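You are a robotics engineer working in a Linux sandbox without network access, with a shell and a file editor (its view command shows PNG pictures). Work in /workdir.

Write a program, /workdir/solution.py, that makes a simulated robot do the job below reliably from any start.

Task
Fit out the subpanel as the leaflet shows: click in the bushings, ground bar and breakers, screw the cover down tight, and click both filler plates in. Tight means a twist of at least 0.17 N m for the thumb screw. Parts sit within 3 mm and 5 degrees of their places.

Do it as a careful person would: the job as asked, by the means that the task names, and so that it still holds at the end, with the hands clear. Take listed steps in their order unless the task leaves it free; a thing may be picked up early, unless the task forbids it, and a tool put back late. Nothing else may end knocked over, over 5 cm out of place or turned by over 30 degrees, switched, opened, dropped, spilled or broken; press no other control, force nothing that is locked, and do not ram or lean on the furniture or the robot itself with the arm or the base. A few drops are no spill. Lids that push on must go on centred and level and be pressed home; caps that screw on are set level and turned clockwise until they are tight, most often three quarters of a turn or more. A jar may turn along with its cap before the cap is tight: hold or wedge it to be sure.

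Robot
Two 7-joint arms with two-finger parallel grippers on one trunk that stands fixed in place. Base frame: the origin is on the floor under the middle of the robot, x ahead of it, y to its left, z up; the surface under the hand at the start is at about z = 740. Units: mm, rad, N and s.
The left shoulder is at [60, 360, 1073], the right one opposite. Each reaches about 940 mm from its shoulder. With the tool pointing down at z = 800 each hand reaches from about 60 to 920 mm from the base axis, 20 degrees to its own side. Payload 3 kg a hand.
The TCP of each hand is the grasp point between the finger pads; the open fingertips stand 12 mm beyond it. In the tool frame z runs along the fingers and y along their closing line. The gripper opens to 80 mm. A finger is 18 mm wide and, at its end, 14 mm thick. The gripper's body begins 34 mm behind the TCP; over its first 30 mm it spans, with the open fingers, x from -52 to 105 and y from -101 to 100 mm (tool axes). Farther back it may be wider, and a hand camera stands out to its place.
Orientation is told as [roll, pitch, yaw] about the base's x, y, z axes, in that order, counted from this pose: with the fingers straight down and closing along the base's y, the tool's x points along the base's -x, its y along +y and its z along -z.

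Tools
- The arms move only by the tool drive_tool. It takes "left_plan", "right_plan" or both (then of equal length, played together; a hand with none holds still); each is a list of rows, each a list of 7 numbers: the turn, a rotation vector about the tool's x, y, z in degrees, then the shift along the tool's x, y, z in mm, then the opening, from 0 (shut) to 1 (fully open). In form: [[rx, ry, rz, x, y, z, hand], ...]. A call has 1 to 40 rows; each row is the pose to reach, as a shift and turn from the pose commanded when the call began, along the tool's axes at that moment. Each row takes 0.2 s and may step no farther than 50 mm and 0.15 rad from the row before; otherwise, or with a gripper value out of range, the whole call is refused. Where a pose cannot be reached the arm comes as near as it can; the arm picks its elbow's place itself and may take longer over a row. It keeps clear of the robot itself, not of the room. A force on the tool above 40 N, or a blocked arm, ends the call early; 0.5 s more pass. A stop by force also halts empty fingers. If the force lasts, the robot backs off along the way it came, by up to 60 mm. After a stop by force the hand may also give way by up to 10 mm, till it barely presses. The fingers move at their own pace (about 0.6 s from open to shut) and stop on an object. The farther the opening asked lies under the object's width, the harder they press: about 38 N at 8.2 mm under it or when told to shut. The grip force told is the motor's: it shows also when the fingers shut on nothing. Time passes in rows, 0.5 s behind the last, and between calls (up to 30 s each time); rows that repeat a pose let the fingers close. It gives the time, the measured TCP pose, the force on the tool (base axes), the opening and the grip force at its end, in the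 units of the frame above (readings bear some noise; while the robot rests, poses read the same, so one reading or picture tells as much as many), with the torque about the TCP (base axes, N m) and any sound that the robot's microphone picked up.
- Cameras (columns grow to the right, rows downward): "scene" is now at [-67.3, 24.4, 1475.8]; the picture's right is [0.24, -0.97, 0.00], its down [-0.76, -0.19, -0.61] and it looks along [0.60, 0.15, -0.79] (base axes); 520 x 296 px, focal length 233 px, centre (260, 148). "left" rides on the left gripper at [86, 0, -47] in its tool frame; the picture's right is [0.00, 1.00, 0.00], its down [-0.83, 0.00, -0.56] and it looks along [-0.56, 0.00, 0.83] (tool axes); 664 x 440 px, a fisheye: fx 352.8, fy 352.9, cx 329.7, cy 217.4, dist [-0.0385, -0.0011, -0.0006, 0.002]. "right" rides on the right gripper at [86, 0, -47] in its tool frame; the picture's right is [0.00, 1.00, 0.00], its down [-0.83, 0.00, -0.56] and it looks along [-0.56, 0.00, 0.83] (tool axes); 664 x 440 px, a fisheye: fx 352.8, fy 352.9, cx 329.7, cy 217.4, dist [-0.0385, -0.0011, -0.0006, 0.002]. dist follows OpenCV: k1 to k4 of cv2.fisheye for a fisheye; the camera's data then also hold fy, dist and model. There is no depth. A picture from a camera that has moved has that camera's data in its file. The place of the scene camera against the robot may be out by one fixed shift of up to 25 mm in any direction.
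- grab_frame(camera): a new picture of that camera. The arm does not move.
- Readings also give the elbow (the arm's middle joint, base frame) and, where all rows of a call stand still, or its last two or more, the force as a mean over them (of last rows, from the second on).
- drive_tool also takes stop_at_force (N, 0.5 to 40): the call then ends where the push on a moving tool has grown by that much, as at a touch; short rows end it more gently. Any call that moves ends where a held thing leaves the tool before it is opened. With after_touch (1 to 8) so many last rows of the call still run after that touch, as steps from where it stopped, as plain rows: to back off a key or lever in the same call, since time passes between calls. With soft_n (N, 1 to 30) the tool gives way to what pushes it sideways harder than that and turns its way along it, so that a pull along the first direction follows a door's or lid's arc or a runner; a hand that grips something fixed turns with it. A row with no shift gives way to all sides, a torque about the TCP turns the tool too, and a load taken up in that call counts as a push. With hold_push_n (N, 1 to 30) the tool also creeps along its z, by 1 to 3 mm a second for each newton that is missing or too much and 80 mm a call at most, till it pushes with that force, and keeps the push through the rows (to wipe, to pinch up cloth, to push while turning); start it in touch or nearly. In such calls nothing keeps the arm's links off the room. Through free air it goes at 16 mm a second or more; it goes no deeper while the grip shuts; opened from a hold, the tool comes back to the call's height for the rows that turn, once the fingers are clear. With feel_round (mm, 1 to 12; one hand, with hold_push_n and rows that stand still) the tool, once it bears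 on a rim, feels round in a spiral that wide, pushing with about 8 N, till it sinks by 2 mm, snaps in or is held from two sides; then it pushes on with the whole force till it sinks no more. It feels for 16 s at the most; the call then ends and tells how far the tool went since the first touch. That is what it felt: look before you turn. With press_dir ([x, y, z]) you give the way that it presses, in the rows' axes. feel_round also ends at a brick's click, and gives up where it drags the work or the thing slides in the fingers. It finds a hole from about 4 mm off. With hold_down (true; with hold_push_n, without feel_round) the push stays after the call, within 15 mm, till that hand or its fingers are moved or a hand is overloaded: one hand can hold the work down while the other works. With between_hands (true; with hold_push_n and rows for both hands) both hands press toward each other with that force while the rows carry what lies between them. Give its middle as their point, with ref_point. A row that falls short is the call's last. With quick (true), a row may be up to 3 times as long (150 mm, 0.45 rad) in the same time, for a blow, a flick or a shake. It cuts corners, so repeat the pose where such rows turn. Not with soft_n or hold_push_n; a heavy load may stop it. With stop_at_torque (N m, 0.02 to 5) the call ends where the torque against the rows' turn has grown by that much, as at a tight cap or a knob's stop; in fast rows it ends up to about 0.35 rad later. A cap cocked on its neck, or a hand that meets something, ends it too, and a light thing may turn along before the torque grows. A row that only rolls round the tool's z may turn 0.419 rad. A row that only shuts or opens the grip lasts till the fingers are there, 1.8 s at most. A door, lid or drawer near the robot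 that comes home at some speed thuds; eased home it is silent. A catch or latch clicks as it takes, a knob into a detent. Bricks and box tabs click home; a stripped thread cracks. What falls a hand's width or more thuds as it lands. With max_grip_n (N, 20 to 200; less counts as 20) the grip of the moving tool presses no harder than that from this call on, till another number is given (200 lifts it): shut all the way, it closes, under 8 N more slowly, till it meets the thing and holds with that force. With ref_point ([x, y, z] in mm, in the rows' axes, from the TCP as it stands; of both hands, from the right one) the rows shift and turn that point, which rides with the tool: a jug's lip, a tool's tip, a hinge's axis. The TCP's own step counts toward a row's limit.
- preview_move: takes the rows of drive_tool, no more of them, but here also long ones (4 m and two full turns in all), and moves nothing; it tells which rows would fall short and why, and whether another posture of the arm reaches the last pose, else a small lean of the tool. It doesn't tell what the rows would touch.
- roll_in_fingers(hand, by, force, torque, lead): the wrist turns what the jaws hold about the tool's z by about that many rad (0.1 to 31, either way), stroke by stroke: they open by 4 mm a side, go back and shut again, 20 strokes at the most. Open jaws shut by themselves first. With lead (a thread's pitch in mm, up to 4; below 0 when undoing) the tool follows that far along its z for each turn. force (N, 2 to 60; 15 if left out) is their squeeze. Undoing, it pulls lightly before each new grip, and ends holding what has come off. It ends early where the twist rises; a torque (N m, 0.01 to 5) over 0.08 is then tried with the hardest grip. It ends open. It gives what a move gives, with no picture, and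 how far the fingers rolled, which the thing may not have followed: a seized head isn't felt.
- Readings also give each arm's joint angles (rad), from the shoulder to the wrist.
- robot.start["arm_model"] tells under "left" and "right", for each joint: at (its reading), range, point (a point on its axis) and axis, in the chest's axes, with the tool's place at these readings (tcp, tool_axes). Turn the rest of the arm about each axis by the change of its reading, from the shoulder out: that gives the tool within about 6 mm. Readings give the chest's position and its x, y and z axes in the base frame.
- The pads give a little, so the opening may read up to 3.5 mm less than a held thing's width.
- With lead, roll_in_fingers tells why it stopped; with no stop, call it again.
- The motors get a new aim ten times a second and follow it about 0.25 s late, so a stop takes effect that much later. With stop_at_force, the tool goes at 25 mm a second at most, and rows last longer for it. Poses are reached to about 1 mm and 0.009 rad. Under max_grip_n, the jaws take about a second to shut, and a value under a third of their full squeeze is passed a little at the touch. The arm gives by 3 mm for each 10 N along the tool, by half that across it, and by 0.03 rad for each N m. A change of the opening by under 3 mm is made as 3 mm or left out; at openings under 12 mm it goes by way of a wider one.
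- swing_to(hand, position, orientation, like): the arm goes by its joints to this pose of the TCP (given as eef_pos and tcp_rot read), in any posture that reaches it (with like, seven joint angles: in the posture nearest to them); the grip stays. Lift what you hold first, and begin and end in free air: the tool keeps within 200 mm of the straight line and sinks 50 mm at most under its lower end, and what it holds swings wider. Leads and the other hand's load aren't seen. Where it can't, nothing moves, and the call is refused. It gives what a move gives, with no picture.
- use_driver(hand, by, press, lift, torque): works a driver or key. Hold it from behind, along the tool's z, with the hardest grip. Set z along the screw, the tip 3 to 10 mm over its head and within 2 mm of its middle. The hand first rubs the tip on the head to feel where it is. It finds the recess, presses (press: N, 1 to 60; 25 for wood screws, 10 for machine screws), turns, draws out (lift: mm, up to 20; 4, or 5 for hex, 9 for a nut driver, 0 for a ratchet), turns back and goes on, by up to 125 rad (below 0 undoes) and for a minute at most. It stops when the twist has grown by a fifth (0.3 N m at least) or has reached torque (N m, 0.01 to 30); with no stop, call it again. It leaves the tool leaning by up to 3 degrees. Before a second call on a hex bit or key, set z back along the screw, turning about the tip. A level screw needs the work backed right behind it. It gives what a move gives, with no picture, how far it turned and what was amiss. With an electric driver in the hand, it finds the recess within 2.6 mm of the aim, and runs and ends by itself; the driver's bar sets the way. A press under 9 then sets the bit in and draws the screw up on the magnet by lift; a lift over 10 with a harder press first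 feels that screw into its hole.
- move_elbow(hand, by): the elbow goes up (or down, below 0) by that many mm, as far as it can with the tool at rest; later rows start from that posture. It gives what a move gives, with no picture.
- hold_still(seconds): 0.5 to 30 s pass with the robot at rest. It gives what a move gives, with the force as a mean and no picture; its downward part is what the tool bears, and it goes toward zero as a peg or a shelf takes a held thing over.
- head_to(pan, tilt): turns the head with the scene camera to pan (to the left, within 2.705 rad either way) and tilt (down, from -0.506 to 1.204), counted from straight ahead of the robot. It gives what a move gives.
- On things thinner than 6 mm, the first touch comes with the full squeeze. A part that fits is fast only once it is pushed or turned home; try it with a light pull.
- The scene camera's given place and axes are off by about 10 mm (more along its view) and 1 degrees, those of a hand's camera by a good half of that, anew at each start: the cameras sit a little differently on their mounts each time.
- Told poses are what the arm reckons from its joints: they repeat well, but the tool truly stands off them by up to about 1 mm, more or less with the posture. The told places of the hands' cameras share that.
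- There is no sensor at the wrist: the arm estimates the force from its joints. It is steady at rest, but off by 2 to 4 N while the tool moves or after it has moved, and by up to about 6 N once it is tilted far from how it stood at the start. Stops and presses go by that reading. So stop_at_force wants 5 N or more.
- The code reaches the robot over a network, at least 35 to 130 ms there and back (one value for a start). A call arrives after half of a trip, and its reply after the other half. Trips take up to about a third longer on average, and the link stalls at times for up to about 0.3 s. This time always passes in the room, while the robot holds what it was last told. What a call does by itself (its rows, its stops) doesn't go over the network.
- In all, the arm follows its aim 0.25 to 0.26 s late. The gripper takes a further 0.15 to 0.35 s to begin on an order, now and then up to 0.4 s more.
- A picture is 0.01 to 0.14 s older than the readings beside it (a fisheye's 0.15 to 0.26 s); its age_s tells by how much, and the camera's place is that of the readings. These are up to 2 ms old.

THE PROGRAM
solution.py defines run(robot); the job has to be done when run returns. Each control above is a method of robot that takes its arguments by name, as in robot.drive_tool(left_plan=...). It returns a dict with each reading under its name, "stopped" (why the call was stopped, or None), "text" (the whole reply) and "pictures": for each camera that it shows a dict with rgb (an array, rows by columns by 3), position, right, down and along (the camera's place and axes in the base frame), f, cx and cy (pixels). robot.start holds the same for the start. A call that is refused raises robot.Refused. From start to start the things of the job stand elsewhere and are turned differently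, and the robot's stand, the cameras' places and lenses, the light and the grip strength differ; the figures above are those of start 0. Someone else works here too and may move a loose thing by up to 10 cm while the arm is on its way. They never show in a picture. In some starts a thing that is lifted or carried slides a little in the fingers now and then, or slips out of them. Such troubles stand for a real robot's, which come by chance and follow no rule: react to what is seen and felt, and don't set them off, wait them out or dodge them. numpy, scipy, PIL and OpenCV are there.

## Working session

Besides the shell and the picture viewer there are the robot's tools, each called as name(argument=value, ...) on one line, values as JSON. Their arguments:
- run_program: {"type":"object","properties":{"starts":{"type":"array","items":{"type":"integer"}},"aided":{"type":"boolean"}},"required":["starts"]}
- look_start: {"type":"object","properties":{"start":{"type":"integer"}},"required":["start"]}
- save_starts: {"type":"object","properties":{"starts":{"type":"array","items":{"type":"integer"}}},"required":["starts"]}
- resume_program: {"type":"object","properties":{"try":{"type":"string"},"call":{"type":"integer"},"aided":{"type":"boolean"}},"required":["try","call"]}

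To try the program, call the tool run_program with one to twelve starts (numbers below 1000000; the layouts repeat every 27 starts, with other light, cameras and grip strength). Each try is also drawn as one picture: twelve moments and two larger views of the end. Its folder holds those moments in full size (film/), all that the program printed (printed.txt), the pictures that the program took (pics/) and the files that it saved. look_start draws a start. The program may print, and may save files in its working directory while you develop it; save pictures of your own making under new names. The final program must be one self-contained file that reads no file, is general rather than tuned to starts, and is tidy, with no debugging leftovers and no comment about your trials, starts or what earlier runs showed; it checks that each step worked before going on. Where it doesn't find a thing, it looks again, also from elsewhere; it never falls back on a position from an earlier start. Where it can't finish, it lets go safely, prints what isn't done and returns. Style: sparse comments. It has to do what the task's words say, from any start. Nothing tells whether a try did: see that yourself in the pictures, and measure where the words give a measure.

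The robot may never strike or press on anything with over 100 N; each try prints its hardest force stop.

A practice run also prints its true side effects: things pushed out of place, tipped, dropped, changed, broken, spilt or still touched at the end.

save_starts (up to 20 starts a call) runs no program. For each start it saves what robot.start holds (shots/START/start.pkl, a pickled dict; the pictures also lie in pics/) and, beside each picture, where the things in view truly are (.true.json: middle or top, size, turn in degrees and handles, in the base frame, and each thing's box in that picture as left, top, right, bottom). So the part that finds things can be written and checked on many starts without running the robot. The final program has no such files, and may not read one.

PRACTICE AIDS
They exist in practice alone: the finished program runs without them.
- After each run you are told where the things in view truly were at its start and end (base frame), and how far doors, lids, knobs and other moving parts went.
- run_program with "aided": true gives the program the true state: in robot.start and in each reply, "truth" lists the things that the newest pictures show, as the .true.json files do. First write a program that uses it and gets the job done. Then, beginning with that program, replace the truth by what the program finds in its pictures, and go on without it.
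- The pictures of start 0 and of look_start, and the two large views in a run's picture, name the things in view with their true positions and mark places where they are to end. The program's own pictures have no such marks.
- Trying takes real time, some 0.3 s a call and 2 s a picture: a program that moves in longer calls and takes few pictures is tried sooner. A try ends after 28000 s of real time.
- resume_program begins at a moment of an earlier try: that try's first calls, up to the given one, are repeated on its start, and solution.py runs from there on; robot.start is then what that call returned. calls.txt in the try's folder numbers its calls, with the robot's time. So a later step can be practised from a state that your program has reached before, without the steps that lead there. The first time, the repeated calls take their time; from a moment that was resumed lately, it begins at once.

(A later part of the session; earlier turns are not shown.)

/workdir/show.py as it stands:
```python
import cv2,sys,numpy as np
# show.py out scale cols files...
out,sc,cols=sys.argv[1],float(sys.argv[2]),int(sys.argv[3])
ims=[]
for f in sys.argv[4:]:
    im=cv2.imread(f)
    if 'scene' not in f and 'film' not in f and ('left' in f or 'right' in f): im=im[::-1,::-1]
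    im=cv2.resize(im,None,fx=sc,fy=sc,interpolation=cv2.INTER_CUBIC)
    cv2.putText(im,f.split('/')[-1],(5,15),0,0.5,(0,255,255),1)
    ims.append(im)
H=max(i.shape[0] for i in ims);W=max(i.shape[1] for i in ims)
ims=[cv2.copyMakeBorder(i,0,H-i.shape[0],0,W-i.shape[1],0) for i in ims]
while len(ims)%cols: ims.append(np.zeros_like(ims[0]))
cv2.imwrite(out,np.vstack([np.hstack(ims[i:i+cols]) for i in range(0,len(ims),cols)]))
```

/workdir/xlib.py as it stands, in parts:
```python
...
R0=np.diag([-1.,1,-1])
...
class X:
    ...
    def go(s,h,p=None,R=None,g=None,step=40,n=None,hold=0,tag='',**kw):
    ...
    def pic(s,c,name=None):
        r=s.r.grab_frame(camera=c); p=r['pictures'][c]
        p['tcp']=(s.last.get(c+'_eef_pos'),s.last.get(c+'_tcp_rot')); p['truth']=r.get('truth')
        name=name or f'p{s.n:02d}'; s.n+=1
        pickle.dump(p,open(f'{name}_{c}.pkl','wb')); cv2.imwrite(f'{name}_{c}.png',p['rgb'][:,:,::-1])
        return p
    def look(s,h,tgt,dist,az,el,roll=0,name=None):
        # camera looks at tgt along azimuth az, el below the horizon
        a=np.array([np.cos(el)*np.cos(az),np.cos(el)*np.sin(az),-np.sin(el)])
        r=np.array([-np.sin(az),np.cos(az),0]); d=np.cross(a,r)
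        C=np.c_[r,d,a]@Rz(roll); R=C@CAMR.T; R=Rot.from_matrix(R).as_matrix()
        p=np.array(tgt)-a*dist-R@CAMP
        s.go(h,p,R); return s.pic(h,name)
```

View /workdir/v/a.png

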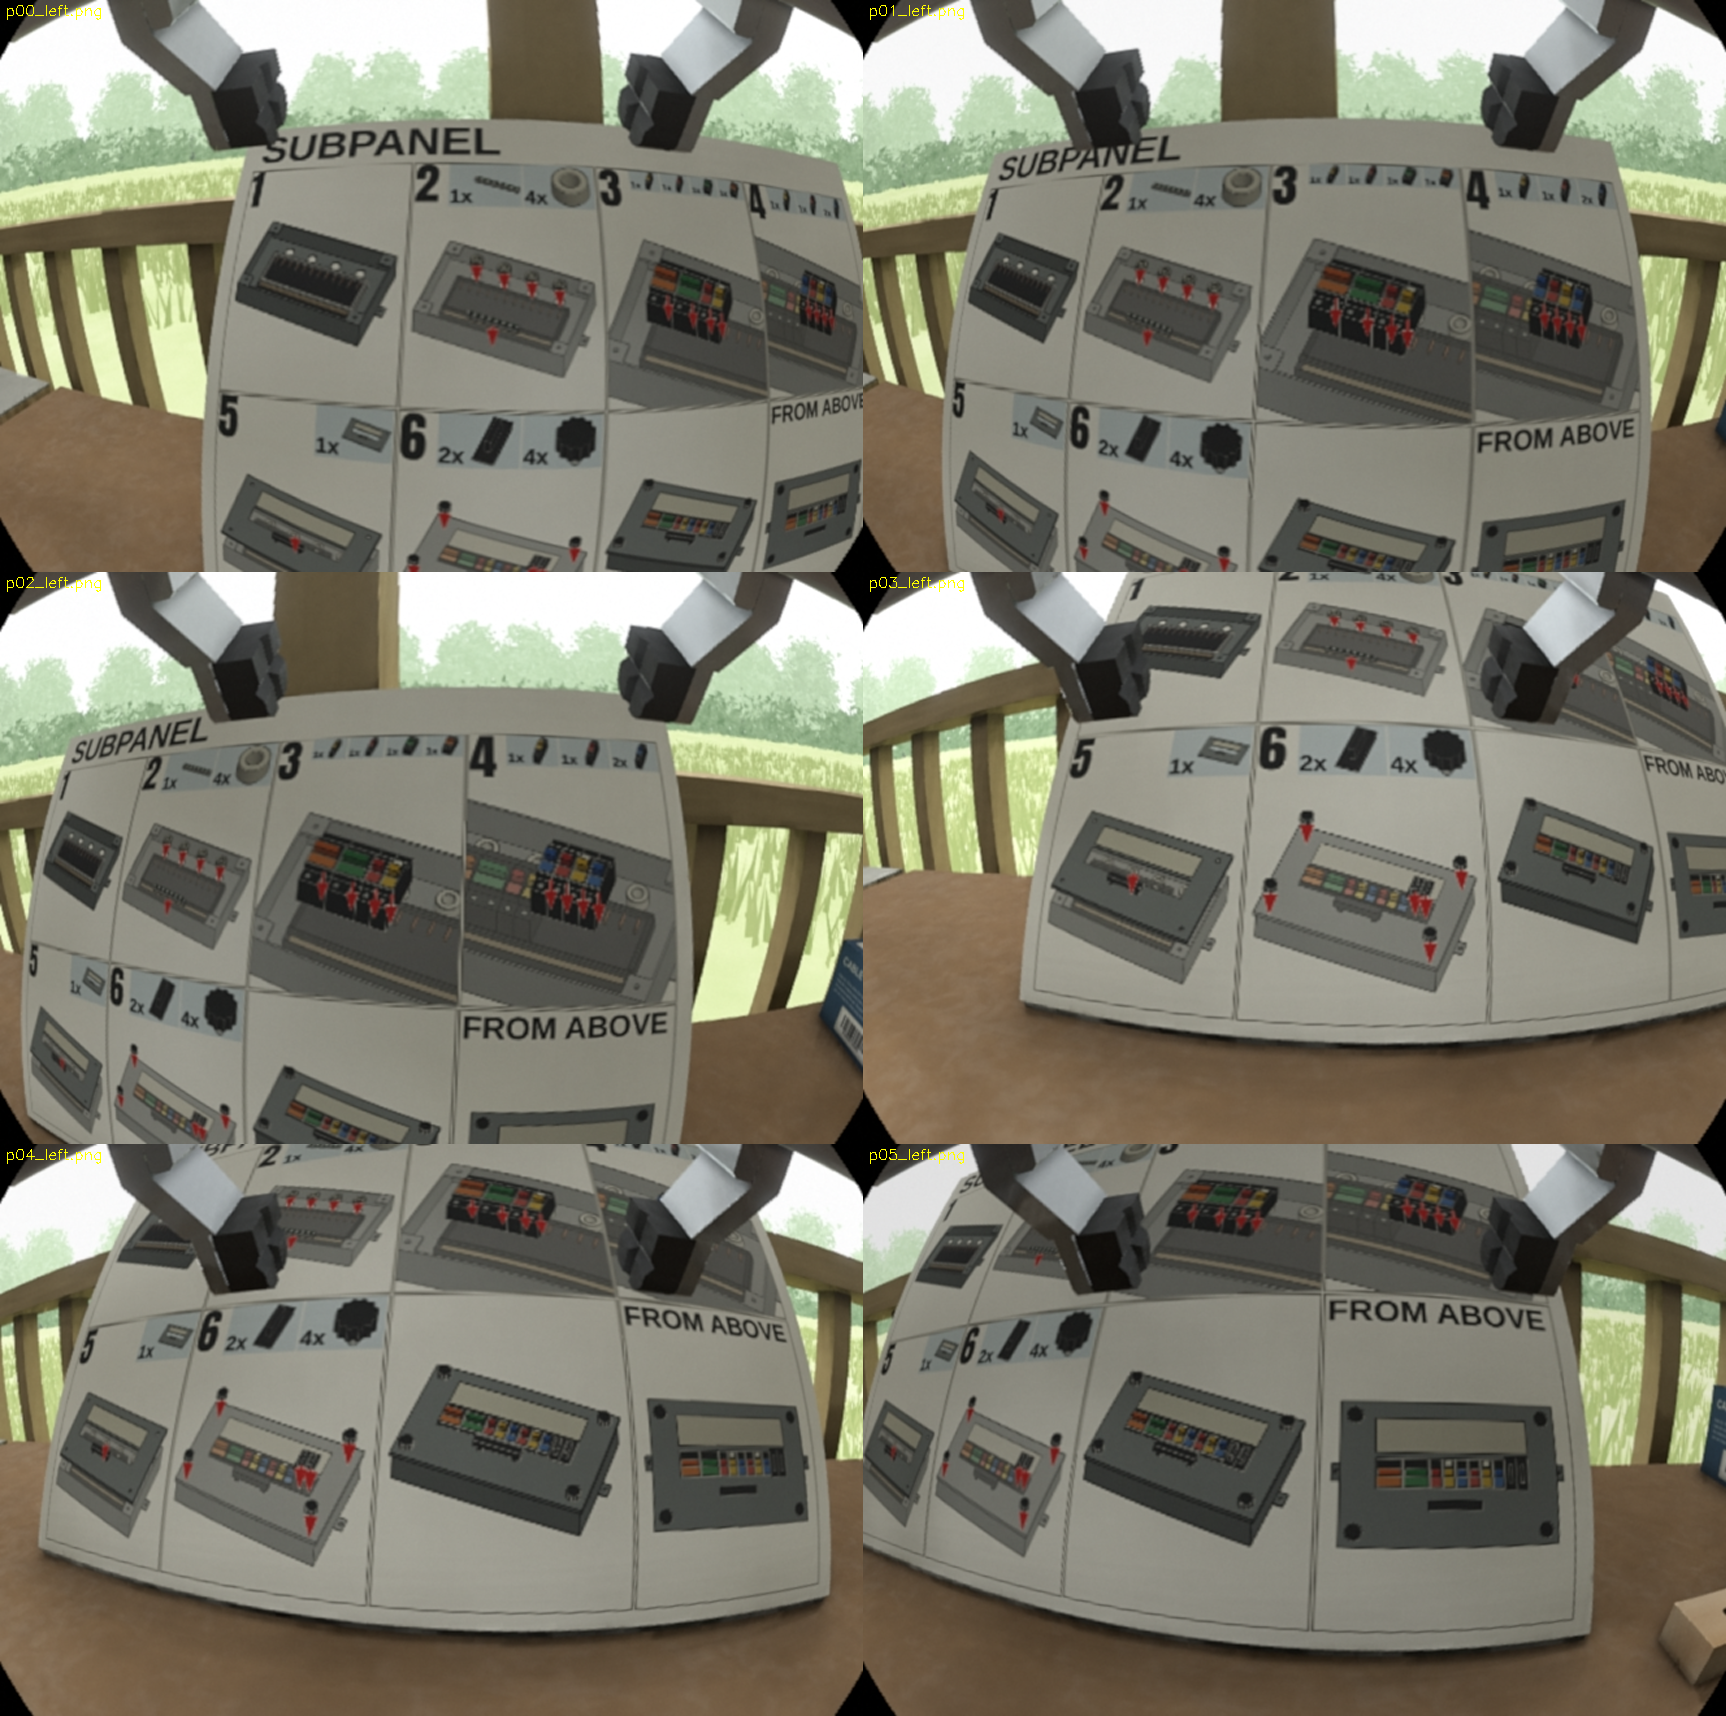

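View /workdir/v/b.png

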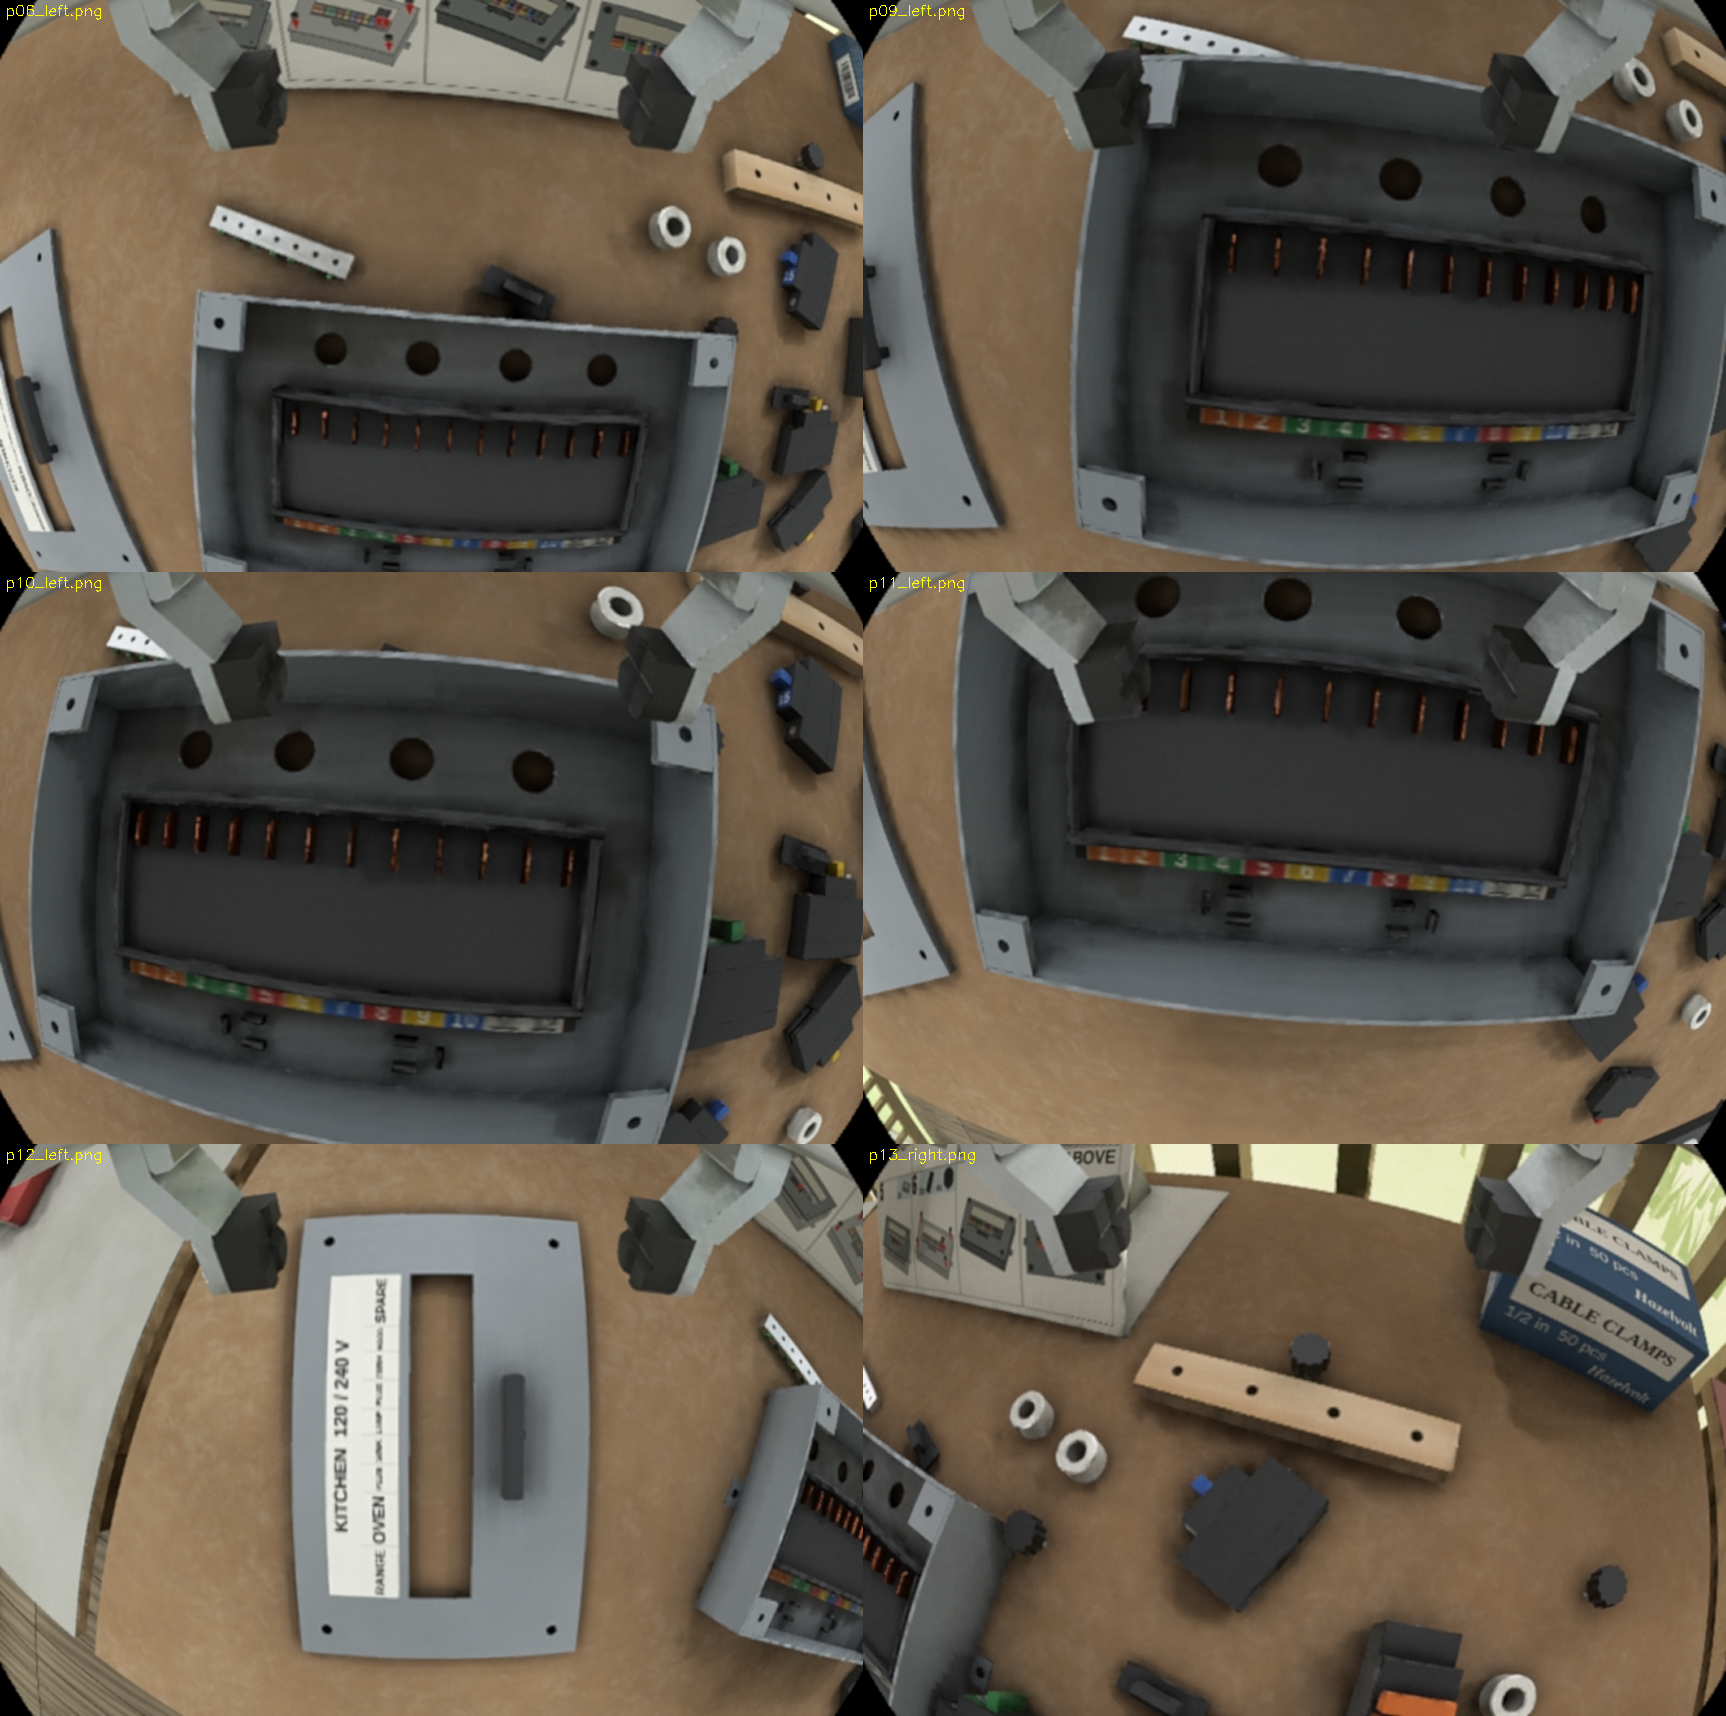

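View /workdir/v/c.png

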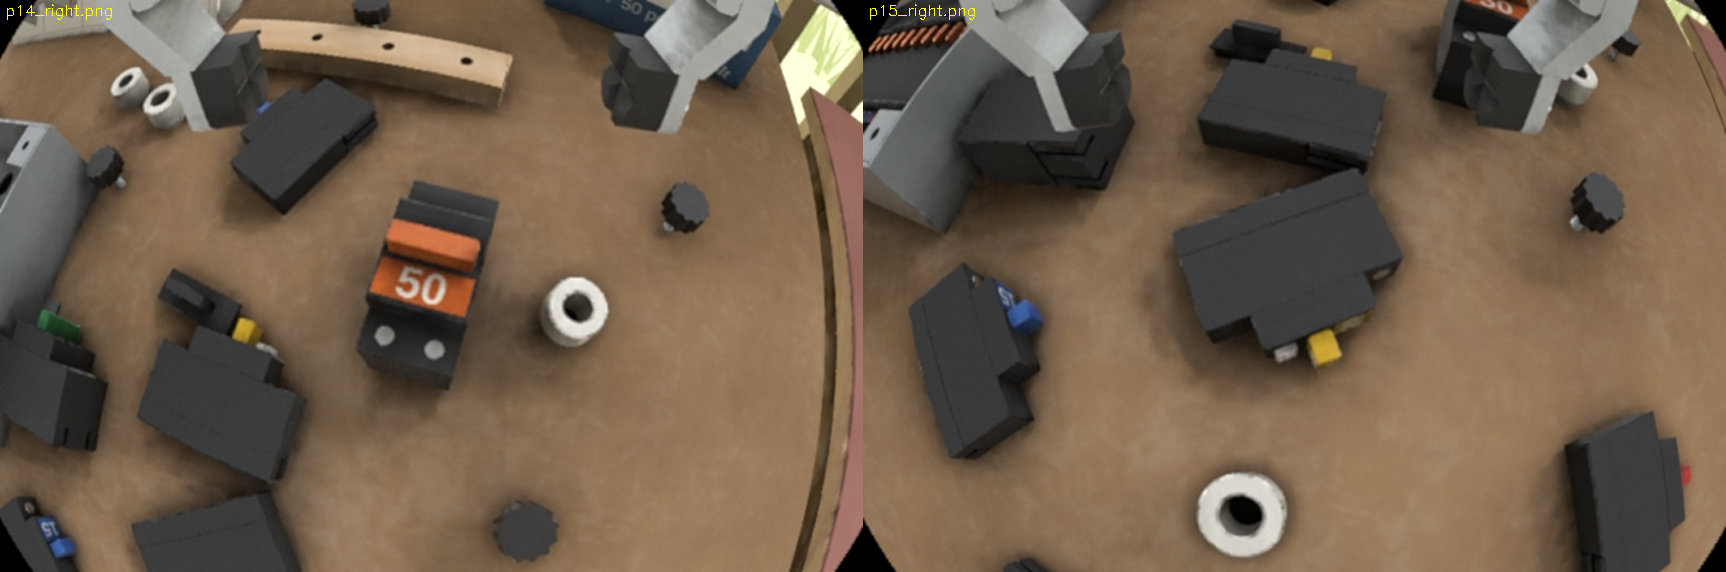

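```bash
cd /workdir; cat > exp.py <<'E'
def run(robot):
    x=X(robot); D=np.radians
    def shot(h,p,r):
        x.go(h,p,r,hold=1); x.pic(h)
    x.go('right',[450,-400,1050],[0,0,0])
    for p,r in [([600,300,1000],[0,0.4,0.1]),([600,450,950],[-0.3,0.4,0.1]),([600,150,950],[0.3,0.4,0.1]),([480,300,900],[0,-0.1,0.1]),
                ([620,300,930],[0,0.3,-0.8]),([620,300,930],[0,0.3,-1.5]),([640,300,930],[0,0.2,-2.2]),([620,300,930],[0,0.3,-0.8]),([620,300,930],[0,0.3,0.8]),([620,300,930],[0,0.3,1.5]),([620,300,930],[0,0.2,2.2]),([620,300,930],[0,0.3,0.8]),
                ([540,300,860],[0,0.2,0.05]),([540,390,860],[0,0.2,0.05]),([540,210,860],[0,0.2,0.05]),([660,300,850],[0,0.2,0.05]),([730,300,850],[0,0.2,0.05]),([760,400,850],[0,0.2,0.05]),
                ([500,450,1000],[0,0.,0.0])]:
        shot('left',p,r)
    for g in (0.5,0.25,0.0):
        x.go('left',g=g,hold=5); x.pic('left')
E
cat xlib.py exp.py > solution.py
```

```text
(no output)
```

run_program(starts=[0])

```text
start 0: the program ran to its end; ended at 52 s after 45 calls; force stops 0; side effects: none; picture: runs/006_start0/film.png
truly, at the start (base frame, mm): panel cover middle [539.0, 694.0, 759.0], turned 22.0 degrees; cable bushing middle [748.0, 91.0, 751.0], turned 8.0 degrees; cable bushing middle [762.0, 145.0, 751.0], turned 167.0 degrees; cable bushing middle [686.0, -183.0, 751.0], turned 13.0 degrees; cable bushing middle [433.0, -74.0, 751.0], turned 151.0 degrees; ground bar middle [730.0, 415.0, 745.0], turned -106.0 degrees; fifty amp breaker middle [676.0, -119.0, 773.0], turned -89.0 degrees; thirty amp breaker middle [563.0, 73.0, 759.0], turned 25.0 degrees; twenty amp breaker middle [334.0, -27.0, 749.0], turned -174.0 degrees; ground fault breaker middle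 [605.0, -41.0, 749.0], turned 18.0 degrees; fifteen amp breaker middle [745.0, -13.0, 749.0], turned 87.0 degrees; twenty amp breaker middle [467.0, -238.0, 749.0], turned -43.0 degrees; ground fault breaker middle [517.0, -66.0, 749.0], turned -123.0 degrees; fifteen amp breaker middle [448.0, 53.0, 749.0], turned -20.0 degrees; thumb screw middle [589.0, -185.0, 755.0], turned -5.0 degrees; thumb screw middle [758.0, -232.0, 755.0], turned -165.0 degrees
truly, at the end (base frame, mm): panel cover middle [539.0, 694.0, 759.0], turned 22.0 degrees; cable bushing middle [748.0, 91.0, 751.0], turned 8.0 degrees; cable bushing middle [762.0, 145.0, 751.0], turned 167.0 degrees; cable bushing middle [686.0, -183.0, 751.0], turned 13.0 degrees; cable bushing middle [433.0, -74.0, 751.0], turned 151.0 degrees; ground bar middle [730.0, 415.0, 745.0], turned -106.0 degrees; fifty amp breaker middle [676.0, -119.0, 773.0], turned -89.0 degrees; thirty amp breaker middle [563.0, 73.0, 759.0], turned 25.0 degrees; twenty amp breaker middle [334.0, -27.0, 749.0], turned -174.0 degrees; ground fault breaker middle [605.0, -41.0, 749.0], turned 18.0 degrees; fifteen amp breaker middle [745.0, -13.0, 749.0], turned 87.0 degrees; twenty amp breaker middle [467.0, -238.0, 749.0], turned -43.0 degrees; ground fault breaker middle [517.0, -66.0, 749.0], turned -123.0 degrees; fifteen amp breaker middle [448.0, 53.0, 749.0], turned -20.0 degrees; thumb screw middle [589.0, -185.0, 755.0], turned -5.0 degrees; thumb screw middle [758.0, -232.0, 755.0], turned -165.0 degrees
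0.1] F [0.5, 1.7, 1.2] T [0.01, -0.03, 0.12] gap 80.0 0.0 | []
 left t 8.9 p [599.6, 149.4, 950.3] rpy [0.299, 0.4, 0.096] F [-0.3, 1.5, -0.6] T [0.05, -0.04, -0.04] gap 80.0 0.0 | []
 left t 11.0 p [479.7, 299.9, 900.5] rpy [0.003, -0.101, 0.096] F [-0.2, -0.6, 0.0] T [0.0, 0.28, 0.1] gap 80.0 0.2 | []
 left t 13.5 p [620.0, 299.6, 930.0] rpy [0.0, 0.304, -0.803] F [-1.0, 0.4, -0.2] T [0.06, 0.15, 0.16] gap 80.0 0.1 | []
 left t 15.7 p [619.7, 300.0, 930.0] rpy [-0.002, 0.297, -1.505] F [-0.3, -0.1, -0.2] T [0.12, 0.3, 0.07] gap 80.0 0.0 | []
 left t 17.8 p [640.2, 299.4, 930.4] rpy [0.0, 0.197, -2.199] F [-0.6, -0.7, -1.1] T [0.03, 0.01, 0.0] gap 80.0 0.0 | []
 left t 21.0 p [619.8, 299.9, 929.8] rpy [-0.002, 0.302, -0.803] F [-1.0, 0.4, -0.6] T [0.07, -0.09, 0.17] gap 80.0 0.0 | []
 left t 24.5 p [620.0, 299.4, 929.9] rpy [-0.004, 0.302, 0.803] F [0.1, 1.1, -0.4] T [-0.24, 0.27, 0.09] gap 80.0 0.1 | []
 left t 26.6 p [619.8, 299.8, 930.0] rpy [0.002, 0.302, 1.497] F [-0.7, -0.2, -0.1] T [0.02, 0.14, 0.06] gap 80.0 0.1 | []
 left t 28.8 p [619.8, 299.1, 929.5] rpy [0.005, 0.204, 2.201] F [-0.7, -0.3, 0.1] T [-0.11, -0.1, 0.16] gap 80.0 0.0 | []
 left t 31.9 p [619.8, 299.6, 929.8] rpy [-0.002, 0.299, 0.799] F [0.5, 0.2, 1.6] T [-0.09, 0.08, 0.15] gap 80.0 0.1 | []
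 left t 34.0 p [540.0, 299.6, 860.0] rpy [0.002, 0.204, 0.049] F [-0.2, 0.7, -0.2] T [-0.13, 0.1, 0.12] gap 80.0 0.1 | []
 left t 35.5 p [540.2, 390.2, 860.0] rpy [0.0, 0.204, 0.05] F [0.5, 1.5, 0.4] T [-0.09, 0.07, 0.06] gap 80.0 0.0 | []
 left t 37.5 p [539.4, 209.3, 859.8] rpy [0.002, 0.207, 0.05] F [-1.8, 0.5, 0.2] T [0.02, -0.02, -0.03] gap 80.0 0.1 | []
 left t 39.2 p [659.6, 299.4, 850.1] rpy [0.002, 0.199, 0.049] F [-0.9, 1.5, -0.1] T [-0.06, -0.05, 0.14] gap 80.0 0.0 | []
 left t 40.5 p [729.7, 299.5, 849.6] rpy [0.002, 0.201, 0.049] F [1.2, 2.1, -0.5] T [-0.27, 0.28, 0.12] gap 80.0 0.0 | []
 left t 42.0 p [759.4, 399.6, 849.5] rpy [0.002, 0.199, 0.049] F [-0.8, 0.2, 0.3] T [0.01, 0.04, 0.12] gap 80.0 0.1 | []
 left t 44.6 p [500.1, 450.1, 1000.0] rpy [0.0, 0.0, -0.002] F [0.3, -0.4, -0.4] T [0.14, 0.17, -0.03] gap 80.0 0.0 | []
 left t 46.9 p [500.5, 449.9, 999.9] rpy [0.0, 0.002, -0.002] F [0.8, -0.2, -0.6] T [0.13, 0.22, -0.03] gap 39.9 0.2 | []
 left t 49.1 p [500.5, 449.9, 999.9] rpy [0.0, 0.002, -0.002] F [0.7, 0.1, -0.4] T [0.1, 0.21, -0.03] gap 19.9 0.1 | []
 left t 51.6 p [500.5, 449.9, 999.9] rpy [0.0, 0.002, -0.002] F [0.8, 0.0, -0.6] T [0.11, 0.21, -0.03] gap 0.0 29.2 | []
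```

```bash
cd /workdir; cat > mv.py <<'E'
import numpy as np, cv2, pickle, glob
from scipy.spatial.transform import Rotation as Rot
from scipy.optimize import least_squares
np.set_printoptions(precision=2,suppress=True,linewidth=160)
class V:
    def __init__(s,f):
        p=pickle.load(open(f,'rb')) if isinstance(f,str) else f
        s.p=p; s.rgb=p['rgb']; s.C0=np.array(p['position'],float)
        s.R0=Rot.from_matrix(np.c_[p['right'],p['down'],p['along']]).as_matrix()
        s.f=np.array([p['f'],p['fy']]); s.c=np.array([p['cx'],p['cy']]); s.k=np.array(p['dist']); s.set(np.zeros(6))
    def set(s,m):
        s.R=s.R0@Rot.from_rotvec(m[:3]).as_matrix(); s.C=s.C0+s.R0@m[3:6]
    def pc(s,q):
        r=np.hypot(q[...,0],q[...,1])+1e-12; t=np.arctan2(r,q[...,2]); t2=t*t; k=s.k
        td=t*(1+t2*(k[0]+t2*(k[1]+t2*(k[2]+t2*k[3]))))
        return q[...,:2]*(td/r)[...,None]*s.f+s.c
    def proj(s,P): return s.pc((np.asarray(P,float)-s.C)@s.R)
    def rc(s,uv):
        d=(np.asarray(uv,float)-s.c)/s.f; td=np.hypot(d[...,0],d[...,1])+1e-12; t=td.copy(); k=s.k
        for _ in range(8):
            t2=t*t; t=td/(1+t2*(k[0]+t2*(k[1]+t2*(k[2]+t2*k[3]))))
        return np.concatenate([d*(np.sin(t)/td)[...,None],np.cos(t)[...,None]],-1)
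    def ray(s,uv): return s.rc(uv)@s.R.T
    def onz(s,uv,z):
        d=s.ray(uv); return s.C+d*((z-s.C[2])/d[...,2])[...,None]
    def warp(s,O,U,W,n,m,interp=cv2.INTER_CUBIC):
        P=np.array(O)+np.arange(n)[None,:,None]*np.array(U)+np.arange(m)[:,None,None]*np.array(W)
        uv=s.proj(P).astype(np.float32); return cv2.remap(s.rgb,uv[...,0],uv[...,1],interp)
def tri(vs,uvs):
    A=np.zeros((3,3));b=np.zeros(3)
    for v,uv in zip(vs,uvs):
        d=v.ray(uv);M=np.eye(3)-np.outer(d,d);A+=M;b+=M@v.C
    return np.linalg.solve(A,b)
def table_matches(vs,z,box,res=1.0,half=20,search=14,thr=0.6):
    x0,x1,y0,y1=box; n=int((x1-x0)/res); m=int((y1-y0)/res); G=[];M=[]
    for v in vs:
        im=v.warp([x0,y0,z],[res,0,0],[0,res,0],n,m).astype(np.float32)
        g=np.log(im.sum(2)+10); f=cv2.GaussianBlur(g,(0,0),1.2)-cv2.GaussianBlur(g,(0,0),6)
        s=cv2.GaussianBlur(im,(0,0),1.); t=((s[...,0]-s[...,2])/(s.sum(2)+1)>0.1)&(s.sum(2)>150)
        G.append(f);M.append(cv2.erode(t.astype(np.uint8),np.ones((2*half+15,)*2,np.uint8)))
    out=[]
    for i in range(len(vs)):
      for j in range(i+1,len(vs)):
        r=half+search
        for b in range(r,m-r,40):
          for a in range(r,n-r,40):
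            if not(M[i][b,a] and M[j][b,a]): continue
            c=cv2.matchTemplate(G[j][b-r:b+r+1,a-r:a+r+1],G[i][b-half:b+half+1,a-half:a+half+1],cv2.TM_CCOEFF_NORMED)
            _,mx,_,(u,w)=cv2.minMaxLoc(c)
            if mx<thr or min(u,w)==0 or max(u,w)==2*search: continue
            du=0.5*(c[w,u-1]-c[w,u+1])/(c[w,u-1]-2*mx+c[w,u+1]);dw=0.5*(c[w-1,u]-c[w+1,u])/(c[w-1,u]-2*mx+c[w+1,u])
            P=np.array([x0+a*res,y0+b*res,z]);Q=P+res*np.array([u+du-search,w+dw-search,0])
            out.append((i,j,*vs[i].proj(P),*vs[j].proj(Q),mx))
    return np.array(out)
def solve_table(vs,Mt,m0,z0,perview=False):
    I=Mt[:,0].astype(int);J=Mt[:,1].astype(int)
    def res(p):
        A=np.zeros((len(Mt),3));B=A.copy()
        for k,v in enumerate(vs):
            v.set(p[:6]+(p[7+6*k:13+6*k] if perview else 0))
            A[I==k]=v.onz(Mt[I==k,2:4],p[6]);B[J==k]=v.onz(Mt[J==k,4:6],p[6])
        r=(A-B)[:,:2].ravel()
        if perview: r=np.r_[r,(p[7:].reshape(-1,6)/[.001,.001,.001,.4,.4,.4]).ravel()*0.4]
        return r
    p=np.r_[m0,z0,np.zeros(6*len(vs) if perview else 0)]
    r=least_squares(res,p,loss='soft_l1',f_scale=0.5,x_scale='jac'); e=res(r.x)
    return r.x,e
E
cat > t1.py <<'E'
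from mv import *
import sys
fs=sorted(glob.glob(sys.argv[1]+'/p*_left.pkl'))[:19]
vs=[V(f) for f in fs]
m=np.zeros(6);z=740
for it in range(2):
    Mt=table_matches(vs,z,(300,900,-50,650),search=14 if it==0 else 6)
    p,e=solve_table(vs,Mt,m,z); m=p[:6];z=p[6]
    print(len(Mt),np.median(Mt[:,6]),np.degrees(m[:3]),m[3:],z,np.median(abs(e)),np.percentile(abs(e),90))
p,e=solve_table(vs,Mt,m,z,True)
print(np.degrees(p[:3]),p[3:7],np.median(abs(e)),np.percentile(abs(e),90))
q=p[7:].reshape(-1,6); print(np.c_[np.degrees(q[:,:3]),q[:,3:]])
pickle.dump(p,open('cal0.pkl','wb'))
E
R=$(ls -d runs/*|tail -1); echo $R; time python3 t1.py $R
```

```text
runs/006_start0
822 0.9145056903362274 [-0.56  0.11  0.31] [ 5.37 -0.4   2.43] 739.3650995863185 0.4590176455576511 1.0655293503318264
1189 0.8895078301429749 [-0.58  0.11  0.31] [ 5.36 -0.53  2.64] 739.1994211339924 0.4586668501423503 1.128484224532224
[-0.5   0.06  0.56] [  5.46   0.24   2.11 740.16] 0.12658604261309847 0.3780742909301637
[[ 0.02  0.05  0.04  0.09 -0.14  0.72]
 [ 0.05  0.01 -0.08  0.13 -0.01 -0.27]
 [-0.05  0.09  0.04  0.05 -0.03  0.21]
 [-0.03  0.02 -0.02 -0.21  0.07  0.16]
 [ 0.01 -0.11  0.05  0.61  0.11 -0.29]
 [ 0.06 -0.03  0.05  0.2   0.07 -0.15]
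 [-0.01 -0.05  0.05  0.1   0.12 -0.05]
 [ 0.01  0.03 -0.1   0.18 -0.17 -0.05]
 [-0.06  0.08 -0.18 -0.06 -0.18  0.1 ]
 [ 0.01 -0.01 -0.1   0.08  0.28  0.24]
 [-0.01 -0.02 -0.1  -0.11 -0.01  0.06]
 [-0.02 -0.    0.06  0.25  0.14  0.36]
 [-0.    0.01  0.1   0.05 -0.3   0.54]
 [ 0.01 -0.02 -0.01 -0.04  0.15 -0.14]
 [-0.   -0.01  0.03 -0.51 -0.14 -0.78]
 [ 0.05 -0.05  0.    0.06  0.38  0.07]
 [ 0.03  0.02 -0.02 -0.07 -0.12  0.14]
 [-0.01 -0.08  0.01 -0.43 -0.46 -0.46]
 [-0.11  0.12  0.01 -0.51  0.19 -0.55]]
real	0m7.493s
user	0m8.803s
sys	0m0.367s
```

```bash
cd /workdir; cat > t2.py <<'E'
from mv import *
fs=sorted(glob.glob('runs/006_start0/p*_left.pkl'))[:19]
vs=[V(f) for f in fs]; p=pickle.load(open('cal0.pkl','rb'))
for k,v in enumerate(vs): v.set(p[:6]+p[7+6*k:13+6*k])
def stack(z,O=(450,500),n=400,m=330,ids=range(12),res=1):
    return np.median([vs[i].warp([O[0]+m*res,O[1],z],[0,-res,0],[-res,0,0],n,m) for i in ids],0).astype(np.uint8)
if __name__=='__main__':
    ims=[stack(z) for z in (742,750,760,780,790,800)]
    cv2.imwrite('v/a.png',cv2.resize(np.vstack([np.hstack(ims[:3]),np.hstack(ims[3:])])[:,:,::-1],None,fx=1.3,fy=1.3))
E
python3 t2.py
```

```text
(no output)
```

View /workdir/v/a.png

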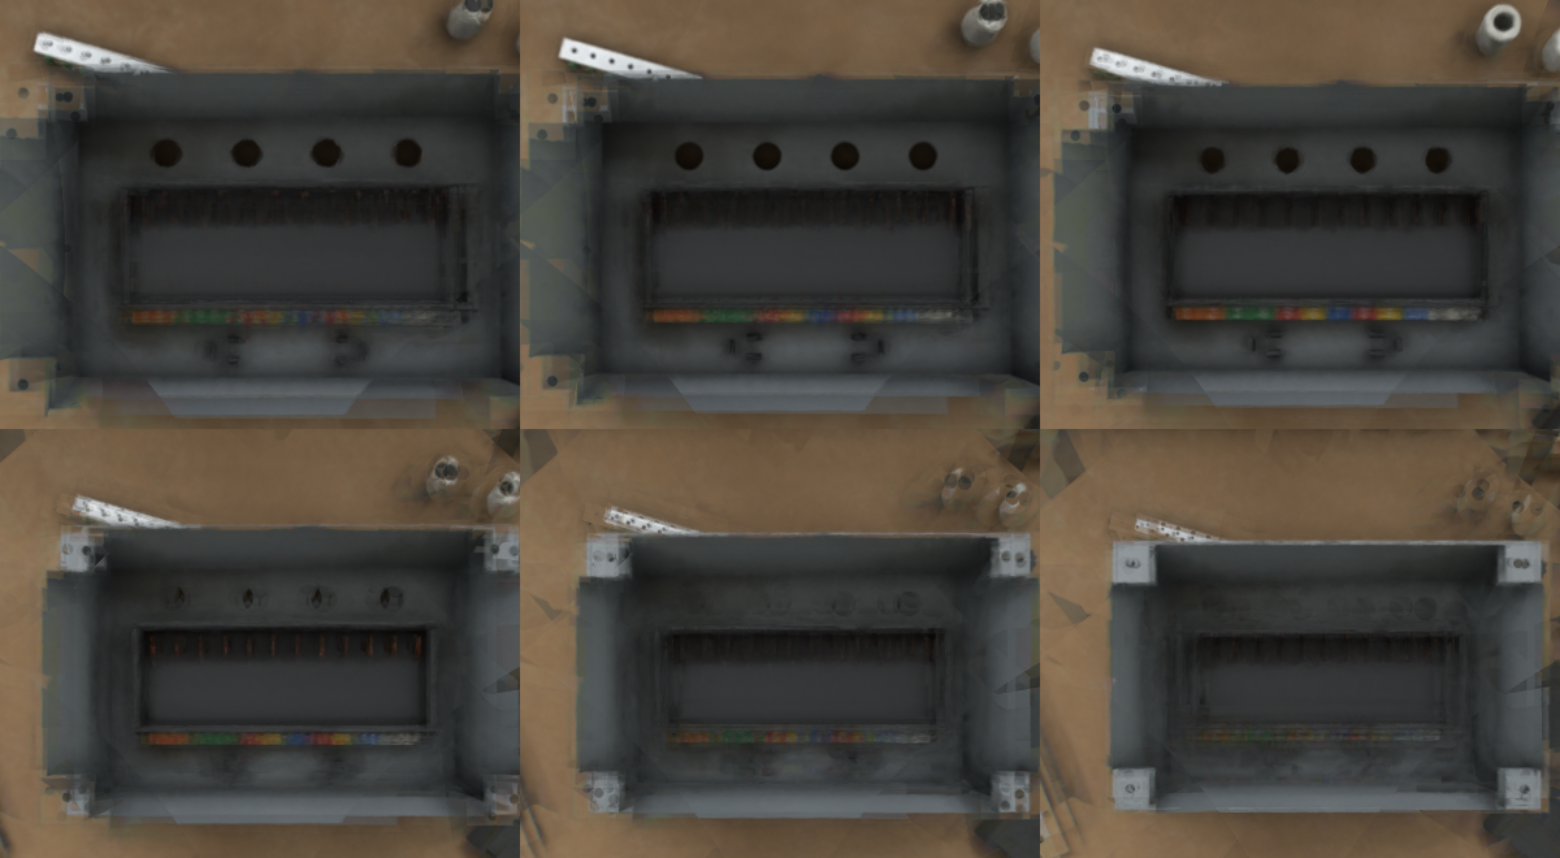

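```bash
cd /workdir; cat > exp.py <<'E'
def run(robot):
    x=X(robot); D=np.radians
    def shot(h,p,r):
        x.go(h,p,r,hold=1); x.pic(h)
    # calibrate the right camera on the table
    x.go('left',[450,450,1050],[0,0,0])
    for p,r in [([450,-100,1000],[0,0.4,0.1]),([450,0,950],[-0.3,0.4,0.1]),([450,-250,950],[0.3,0.4,0.1]),([400,-150,900],[0,-0.1,0.1]),
                ([450,-150,930],[0,0.3,-0.8]),([450,-150,930],[0,0.3,-1.5]),([450,-150,930],[0,0.3,0.8]),([450,-150,930],[0,0.3,1.5]),([450,-150,930],[0,0.2,2.2])]:
        shot('right',p,r)
    x.go('right',[450,-300,1050],[0,0,1.0])
    x.go('left',[480,150,1050],[0,0,0])
    x.look('right',[480,150,1080],290,D(90),D(0))
    for yaw in (-0.8,-1.57,-2.35): 
        x.go('left',[480,150,1050],[0,0,yaw],hold=1); x.pic('right'); print('L',x.last['left_eef_pos'],x.last['left_tcp_rot'])
    x.go('left',[480,150,1050],[0,0,-1.57],g=0,hold=4); x.pic('right')
    x.go('left',[480,150,1050],[0,0,0],g=0,hold=4); x.pic('right')
    x.go('left',[480,150,1050],[0,0,1.57],g=0.35,hold=4); x.pic('right')
    x.go('left',[480,150,1080],[-1.2,0,0],g=0.35,hold=4); x.pic('right')
E
cat xlib.py exp.py > solution.py; sed -i "s/p\['tcp'\]=(s.last.get(c+'_eef_pos'),s.last.get(c+'_tcp_rot'))/p['tcp']={k:v for k,v in s.last.items() if k not in ('pictures','text')}/" xlib.py; cat xlib.py exp.py > solution.py
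```

```text
(no output)
```

run_program(starts=[0])

```text
start 0: the program ran to its end; ended at 52 s after 37 calls; force stops 0; side effects: none; picture: runs/007_start0/film.png
truly, at the start (base frame, mm): panel cover middle [539.0, 694.0, 759.0], turned 22.0 degrees; cable bushing middle [748.0, 91.0, 751.0], turned 8.0 degrees; cable bushing middle [762.0, 145.0, 751.0], turned 167.0 degrees; cable bushing middle [686.0, -183.0, 751.0], turned 13.0 degrees; cable bushing middle [433.0, -74.0, 751.0], turned 151.0 degrees; ground bar middle [730.0, 415.0, 745.0], turned -106.0 degrees; fifty amp breaker middle [676.0, -119.0, 773.0], turned -89.0 degrees; thirty amp breaker middle [563.0, 73.0, 759.0], turned 25.0 degrees; twenty amp breaker middle [334.0, -27.0, 749.0], turned -174.0 degrees; ground fault breaker middle [605.0, -41.0, 749.0], turned 18.0 degrees; fifteen amp breaker middle [745.0, -13.0, 749.0], turned 87.0 degrees; twenty amp breaker middle [467.0, -238.0, 749.0], turned -43.0 degrees; ground fault breaker middle [517.0, -66.0, 749.0], turned -123.0 degrees; fifteen amp breaker middle [448.0, 53.0, 749.0], turned -20.0 degrees; thumb screw middle [589.0, -185.0, 755.0], turned -5.0 degrees; thumb screw middle [758.0, -232.0, 755.0], turned -165.0 degrees
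truly, at the end (base frame, mm): panel cover middle [539.0, 694.0, 759.0], turned 22.0 degrees; cable bushing middle [748.0, 91.0, 751.0], turned 8.0 degrees; cable bushing middle [762.0, 145.0, 751.0], turned 167.0 degrees; cable bushing middle [686.0, -183.0, 751.0], turned 13.0 degrees; cable bushing middle [433.0, -74.0, 751.0], turned 151.0 degrees; ground bar middle [730.0, 415.0, 745.0], turned -106.0 degrees; fifty amp breaker middle [676.0, -119.0, 773.0], turned -89.0 degrees; thirty amp breaker middle [563.0, 73.0, 759.0], turned 25.0 degrees; twenty amp breaker middle [334.0, -27.0, 749.0], turned -174.0 degrees; ground fault breaker middle [605.0, -41.0, 749.0], turned 18.0 degrees; fifteen amp breaker middle [745.0, -13.0, 749.0], turned 87.0 degrees; twenty amp breaker middle [467.0, -238.0, 749.0], turned -43.0 degrees; ground fault breaker middle [517.0, -66.0, 749.0], turned -123.0 degrees; fifteen amp breaker middle [448.0, 53.0, 749.0], turned -20.0 degrees; thumb screw middle [589.0, -185.0, 755.0], turned -5.0 degrees; thumb screw middle [758.0, -232.0, 755.0], turned -165.0 degrees
 [449.8, -100.5, 1000.1] rpy [0.003, 0.399, 0.103] F [-1.4, 0.1, -0.1] T [-0.2, -0.16, -0.01] gap 80.0 0.0 | []
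 right t 4.3 p [450.1, 0.4, 949.9] rpy [-0.3, 0.401, 0.101] F [-1.5, -0.1, 1.4] T [-0.07, -0.24, 0.31] gap 80.0 0.0 | []
 right t 6.8 p [449.8, -250.4, 950.1] rpy [0.302, 0.398, 0.099] F [-1.2, 0.7, -0.9] T [-0.2, -0.13, 0.08] gap 80.0 0.0 | []
 right t 8.7 p [400.0, -150.2, 900.0] rpy [0.003, -0.103, 0.102] F [-0.6, -0.5, 0.1] T [0.13, 0.08, 0.03] gap 80.0 0.1 | []
 right t 11.2 p [450.5, -149.5, 930.6] rpy [0.0, 0.304, -0.799] F [-2.1, -0.8, -0.9] T [-0.06, -0.05, -0.11] gap 80.0 0.1 | []
 right t 13.4 p [450.7, -149.8, 930.3] rpy [-0.004, 0.304, -1.498] F [-1.2, 0.5, 0.5] T [-0.13, -0.13, -0.07] gap 80.0 0.1 | []
 right t 17.9 p [449.8, -150.6, 929.9] rpy [0.003, 0.3, 0.805] F [-0.2, -0.6, -0.9] T [-0.07, 0.15, 0.07] gap 80.0 0.1 | []
 right t 20.1 p [450.5, -149.5, 930.2] rpy [0.002, 0.299, 1.501] F [-0.9, 0.8, 0.4] T [-0.21, -0.03, 0.04] gap 80.0 0.0 | []
 right t 22.2 p [449.8, -150.5, 930.7] rpy [0.002, 0.201, 2.203] F [-1.1, 1.6, 0.0] T [-0.26, -0.03, 0.08] gap 80.0 0.0 | []
 right t 25.1 p [449.7, -300.2, 1050.3] rpy [0.0, -0.002, 0.998] F [-0.5, 0.8, -0.5] T [-0.14, 0.01, 0.07] gap 80.0 0.0 | []
 left t 27.3 p [479.0, 148.7, 1050.3] rpy [0.004, 0.002, 0.004] F [-1.4, 0.1, 1.4] T [0.02, -0.01, 0.04] gap 80.0 0.1 | []
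 right t 29.7 p [480.2, -53.4, 1125.3] rpy [-0.003, -0.974, 1.574] F [-3.5, 0.4, -0.6] T [-0.2, -0.09, -0.4] gap 80.0 0.0 | []
 left t 32.0 p [479.5, 149.3, 1050.3] rpy [-0.002, 0.0, -0.801] F [-0.5, -0.6, 0.2] T [-0.05, -0.01, 0.14] gap 80.0 0.0 | []
L [479.5, 149.3, 1050.3] [-0.002, 0.0, -0.801]
 left t 34.1 p [479.6, 149.5, 1050.5] rpy [-0.002, 0.002, -1.569] F [-0.4, 0.4, -0.8] T [-0.11, 0.07, 0.23] gap 80.0 0.0 | []
L [479.6, 149.5, 1050.5] [-0.002, 0.002, -1.569]
 left t 36.5 p [479.5, 149.4, 1050.7] rpy [-0.002, 0.001, -2.355] F [-1.1, -0.2, 0.0] T [0.05, 0.2, -0.17] gap 80.0 0.0 | []
L [479.5, 149.4, 1050.7] [-0.002, 0.001, -2.355]
 left t 39.4 p [479.7, 149.6, 1050.5] rpy [-0.002, 0.0, -1.57] F [-0.5, 0.7, 0.2] T [-0.12, -0.06, 0.05] gap 0.0 29.3 | []
 left t 43.5 p [479.6, 149.7, 1050.2] rpy [-0.002, 0.0, -0.002] F [-0.6, 0.4, -0.1] T [-0.09, 0.0, -0.05] gap 0.0 29.1 | []
 left t 47.7 p [479.5, 149.6, 1050.0] rpy [-0.002, -0.002, 1.569] F [-0.8, 0.4, 0.7] T [0.04, 0.03, -0.02] gap 27.9 0.0 | []
 left t 52.2 p [479.2, 149.5, 1080.7] rpy [-1.199, -0.002, 0.0] F [2.2, -0.3, 1.0] T [0.08, 0.3, -0.14] gap 27.9 0.0 | []
```

```bash
cd /workdir; P=$(ls -d runs/*|tail -1); python3 show.py v/a.png 1.15 2 $P/p09_right.png $P/p1[0-6]_right.png
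```

```text
(no output)
```

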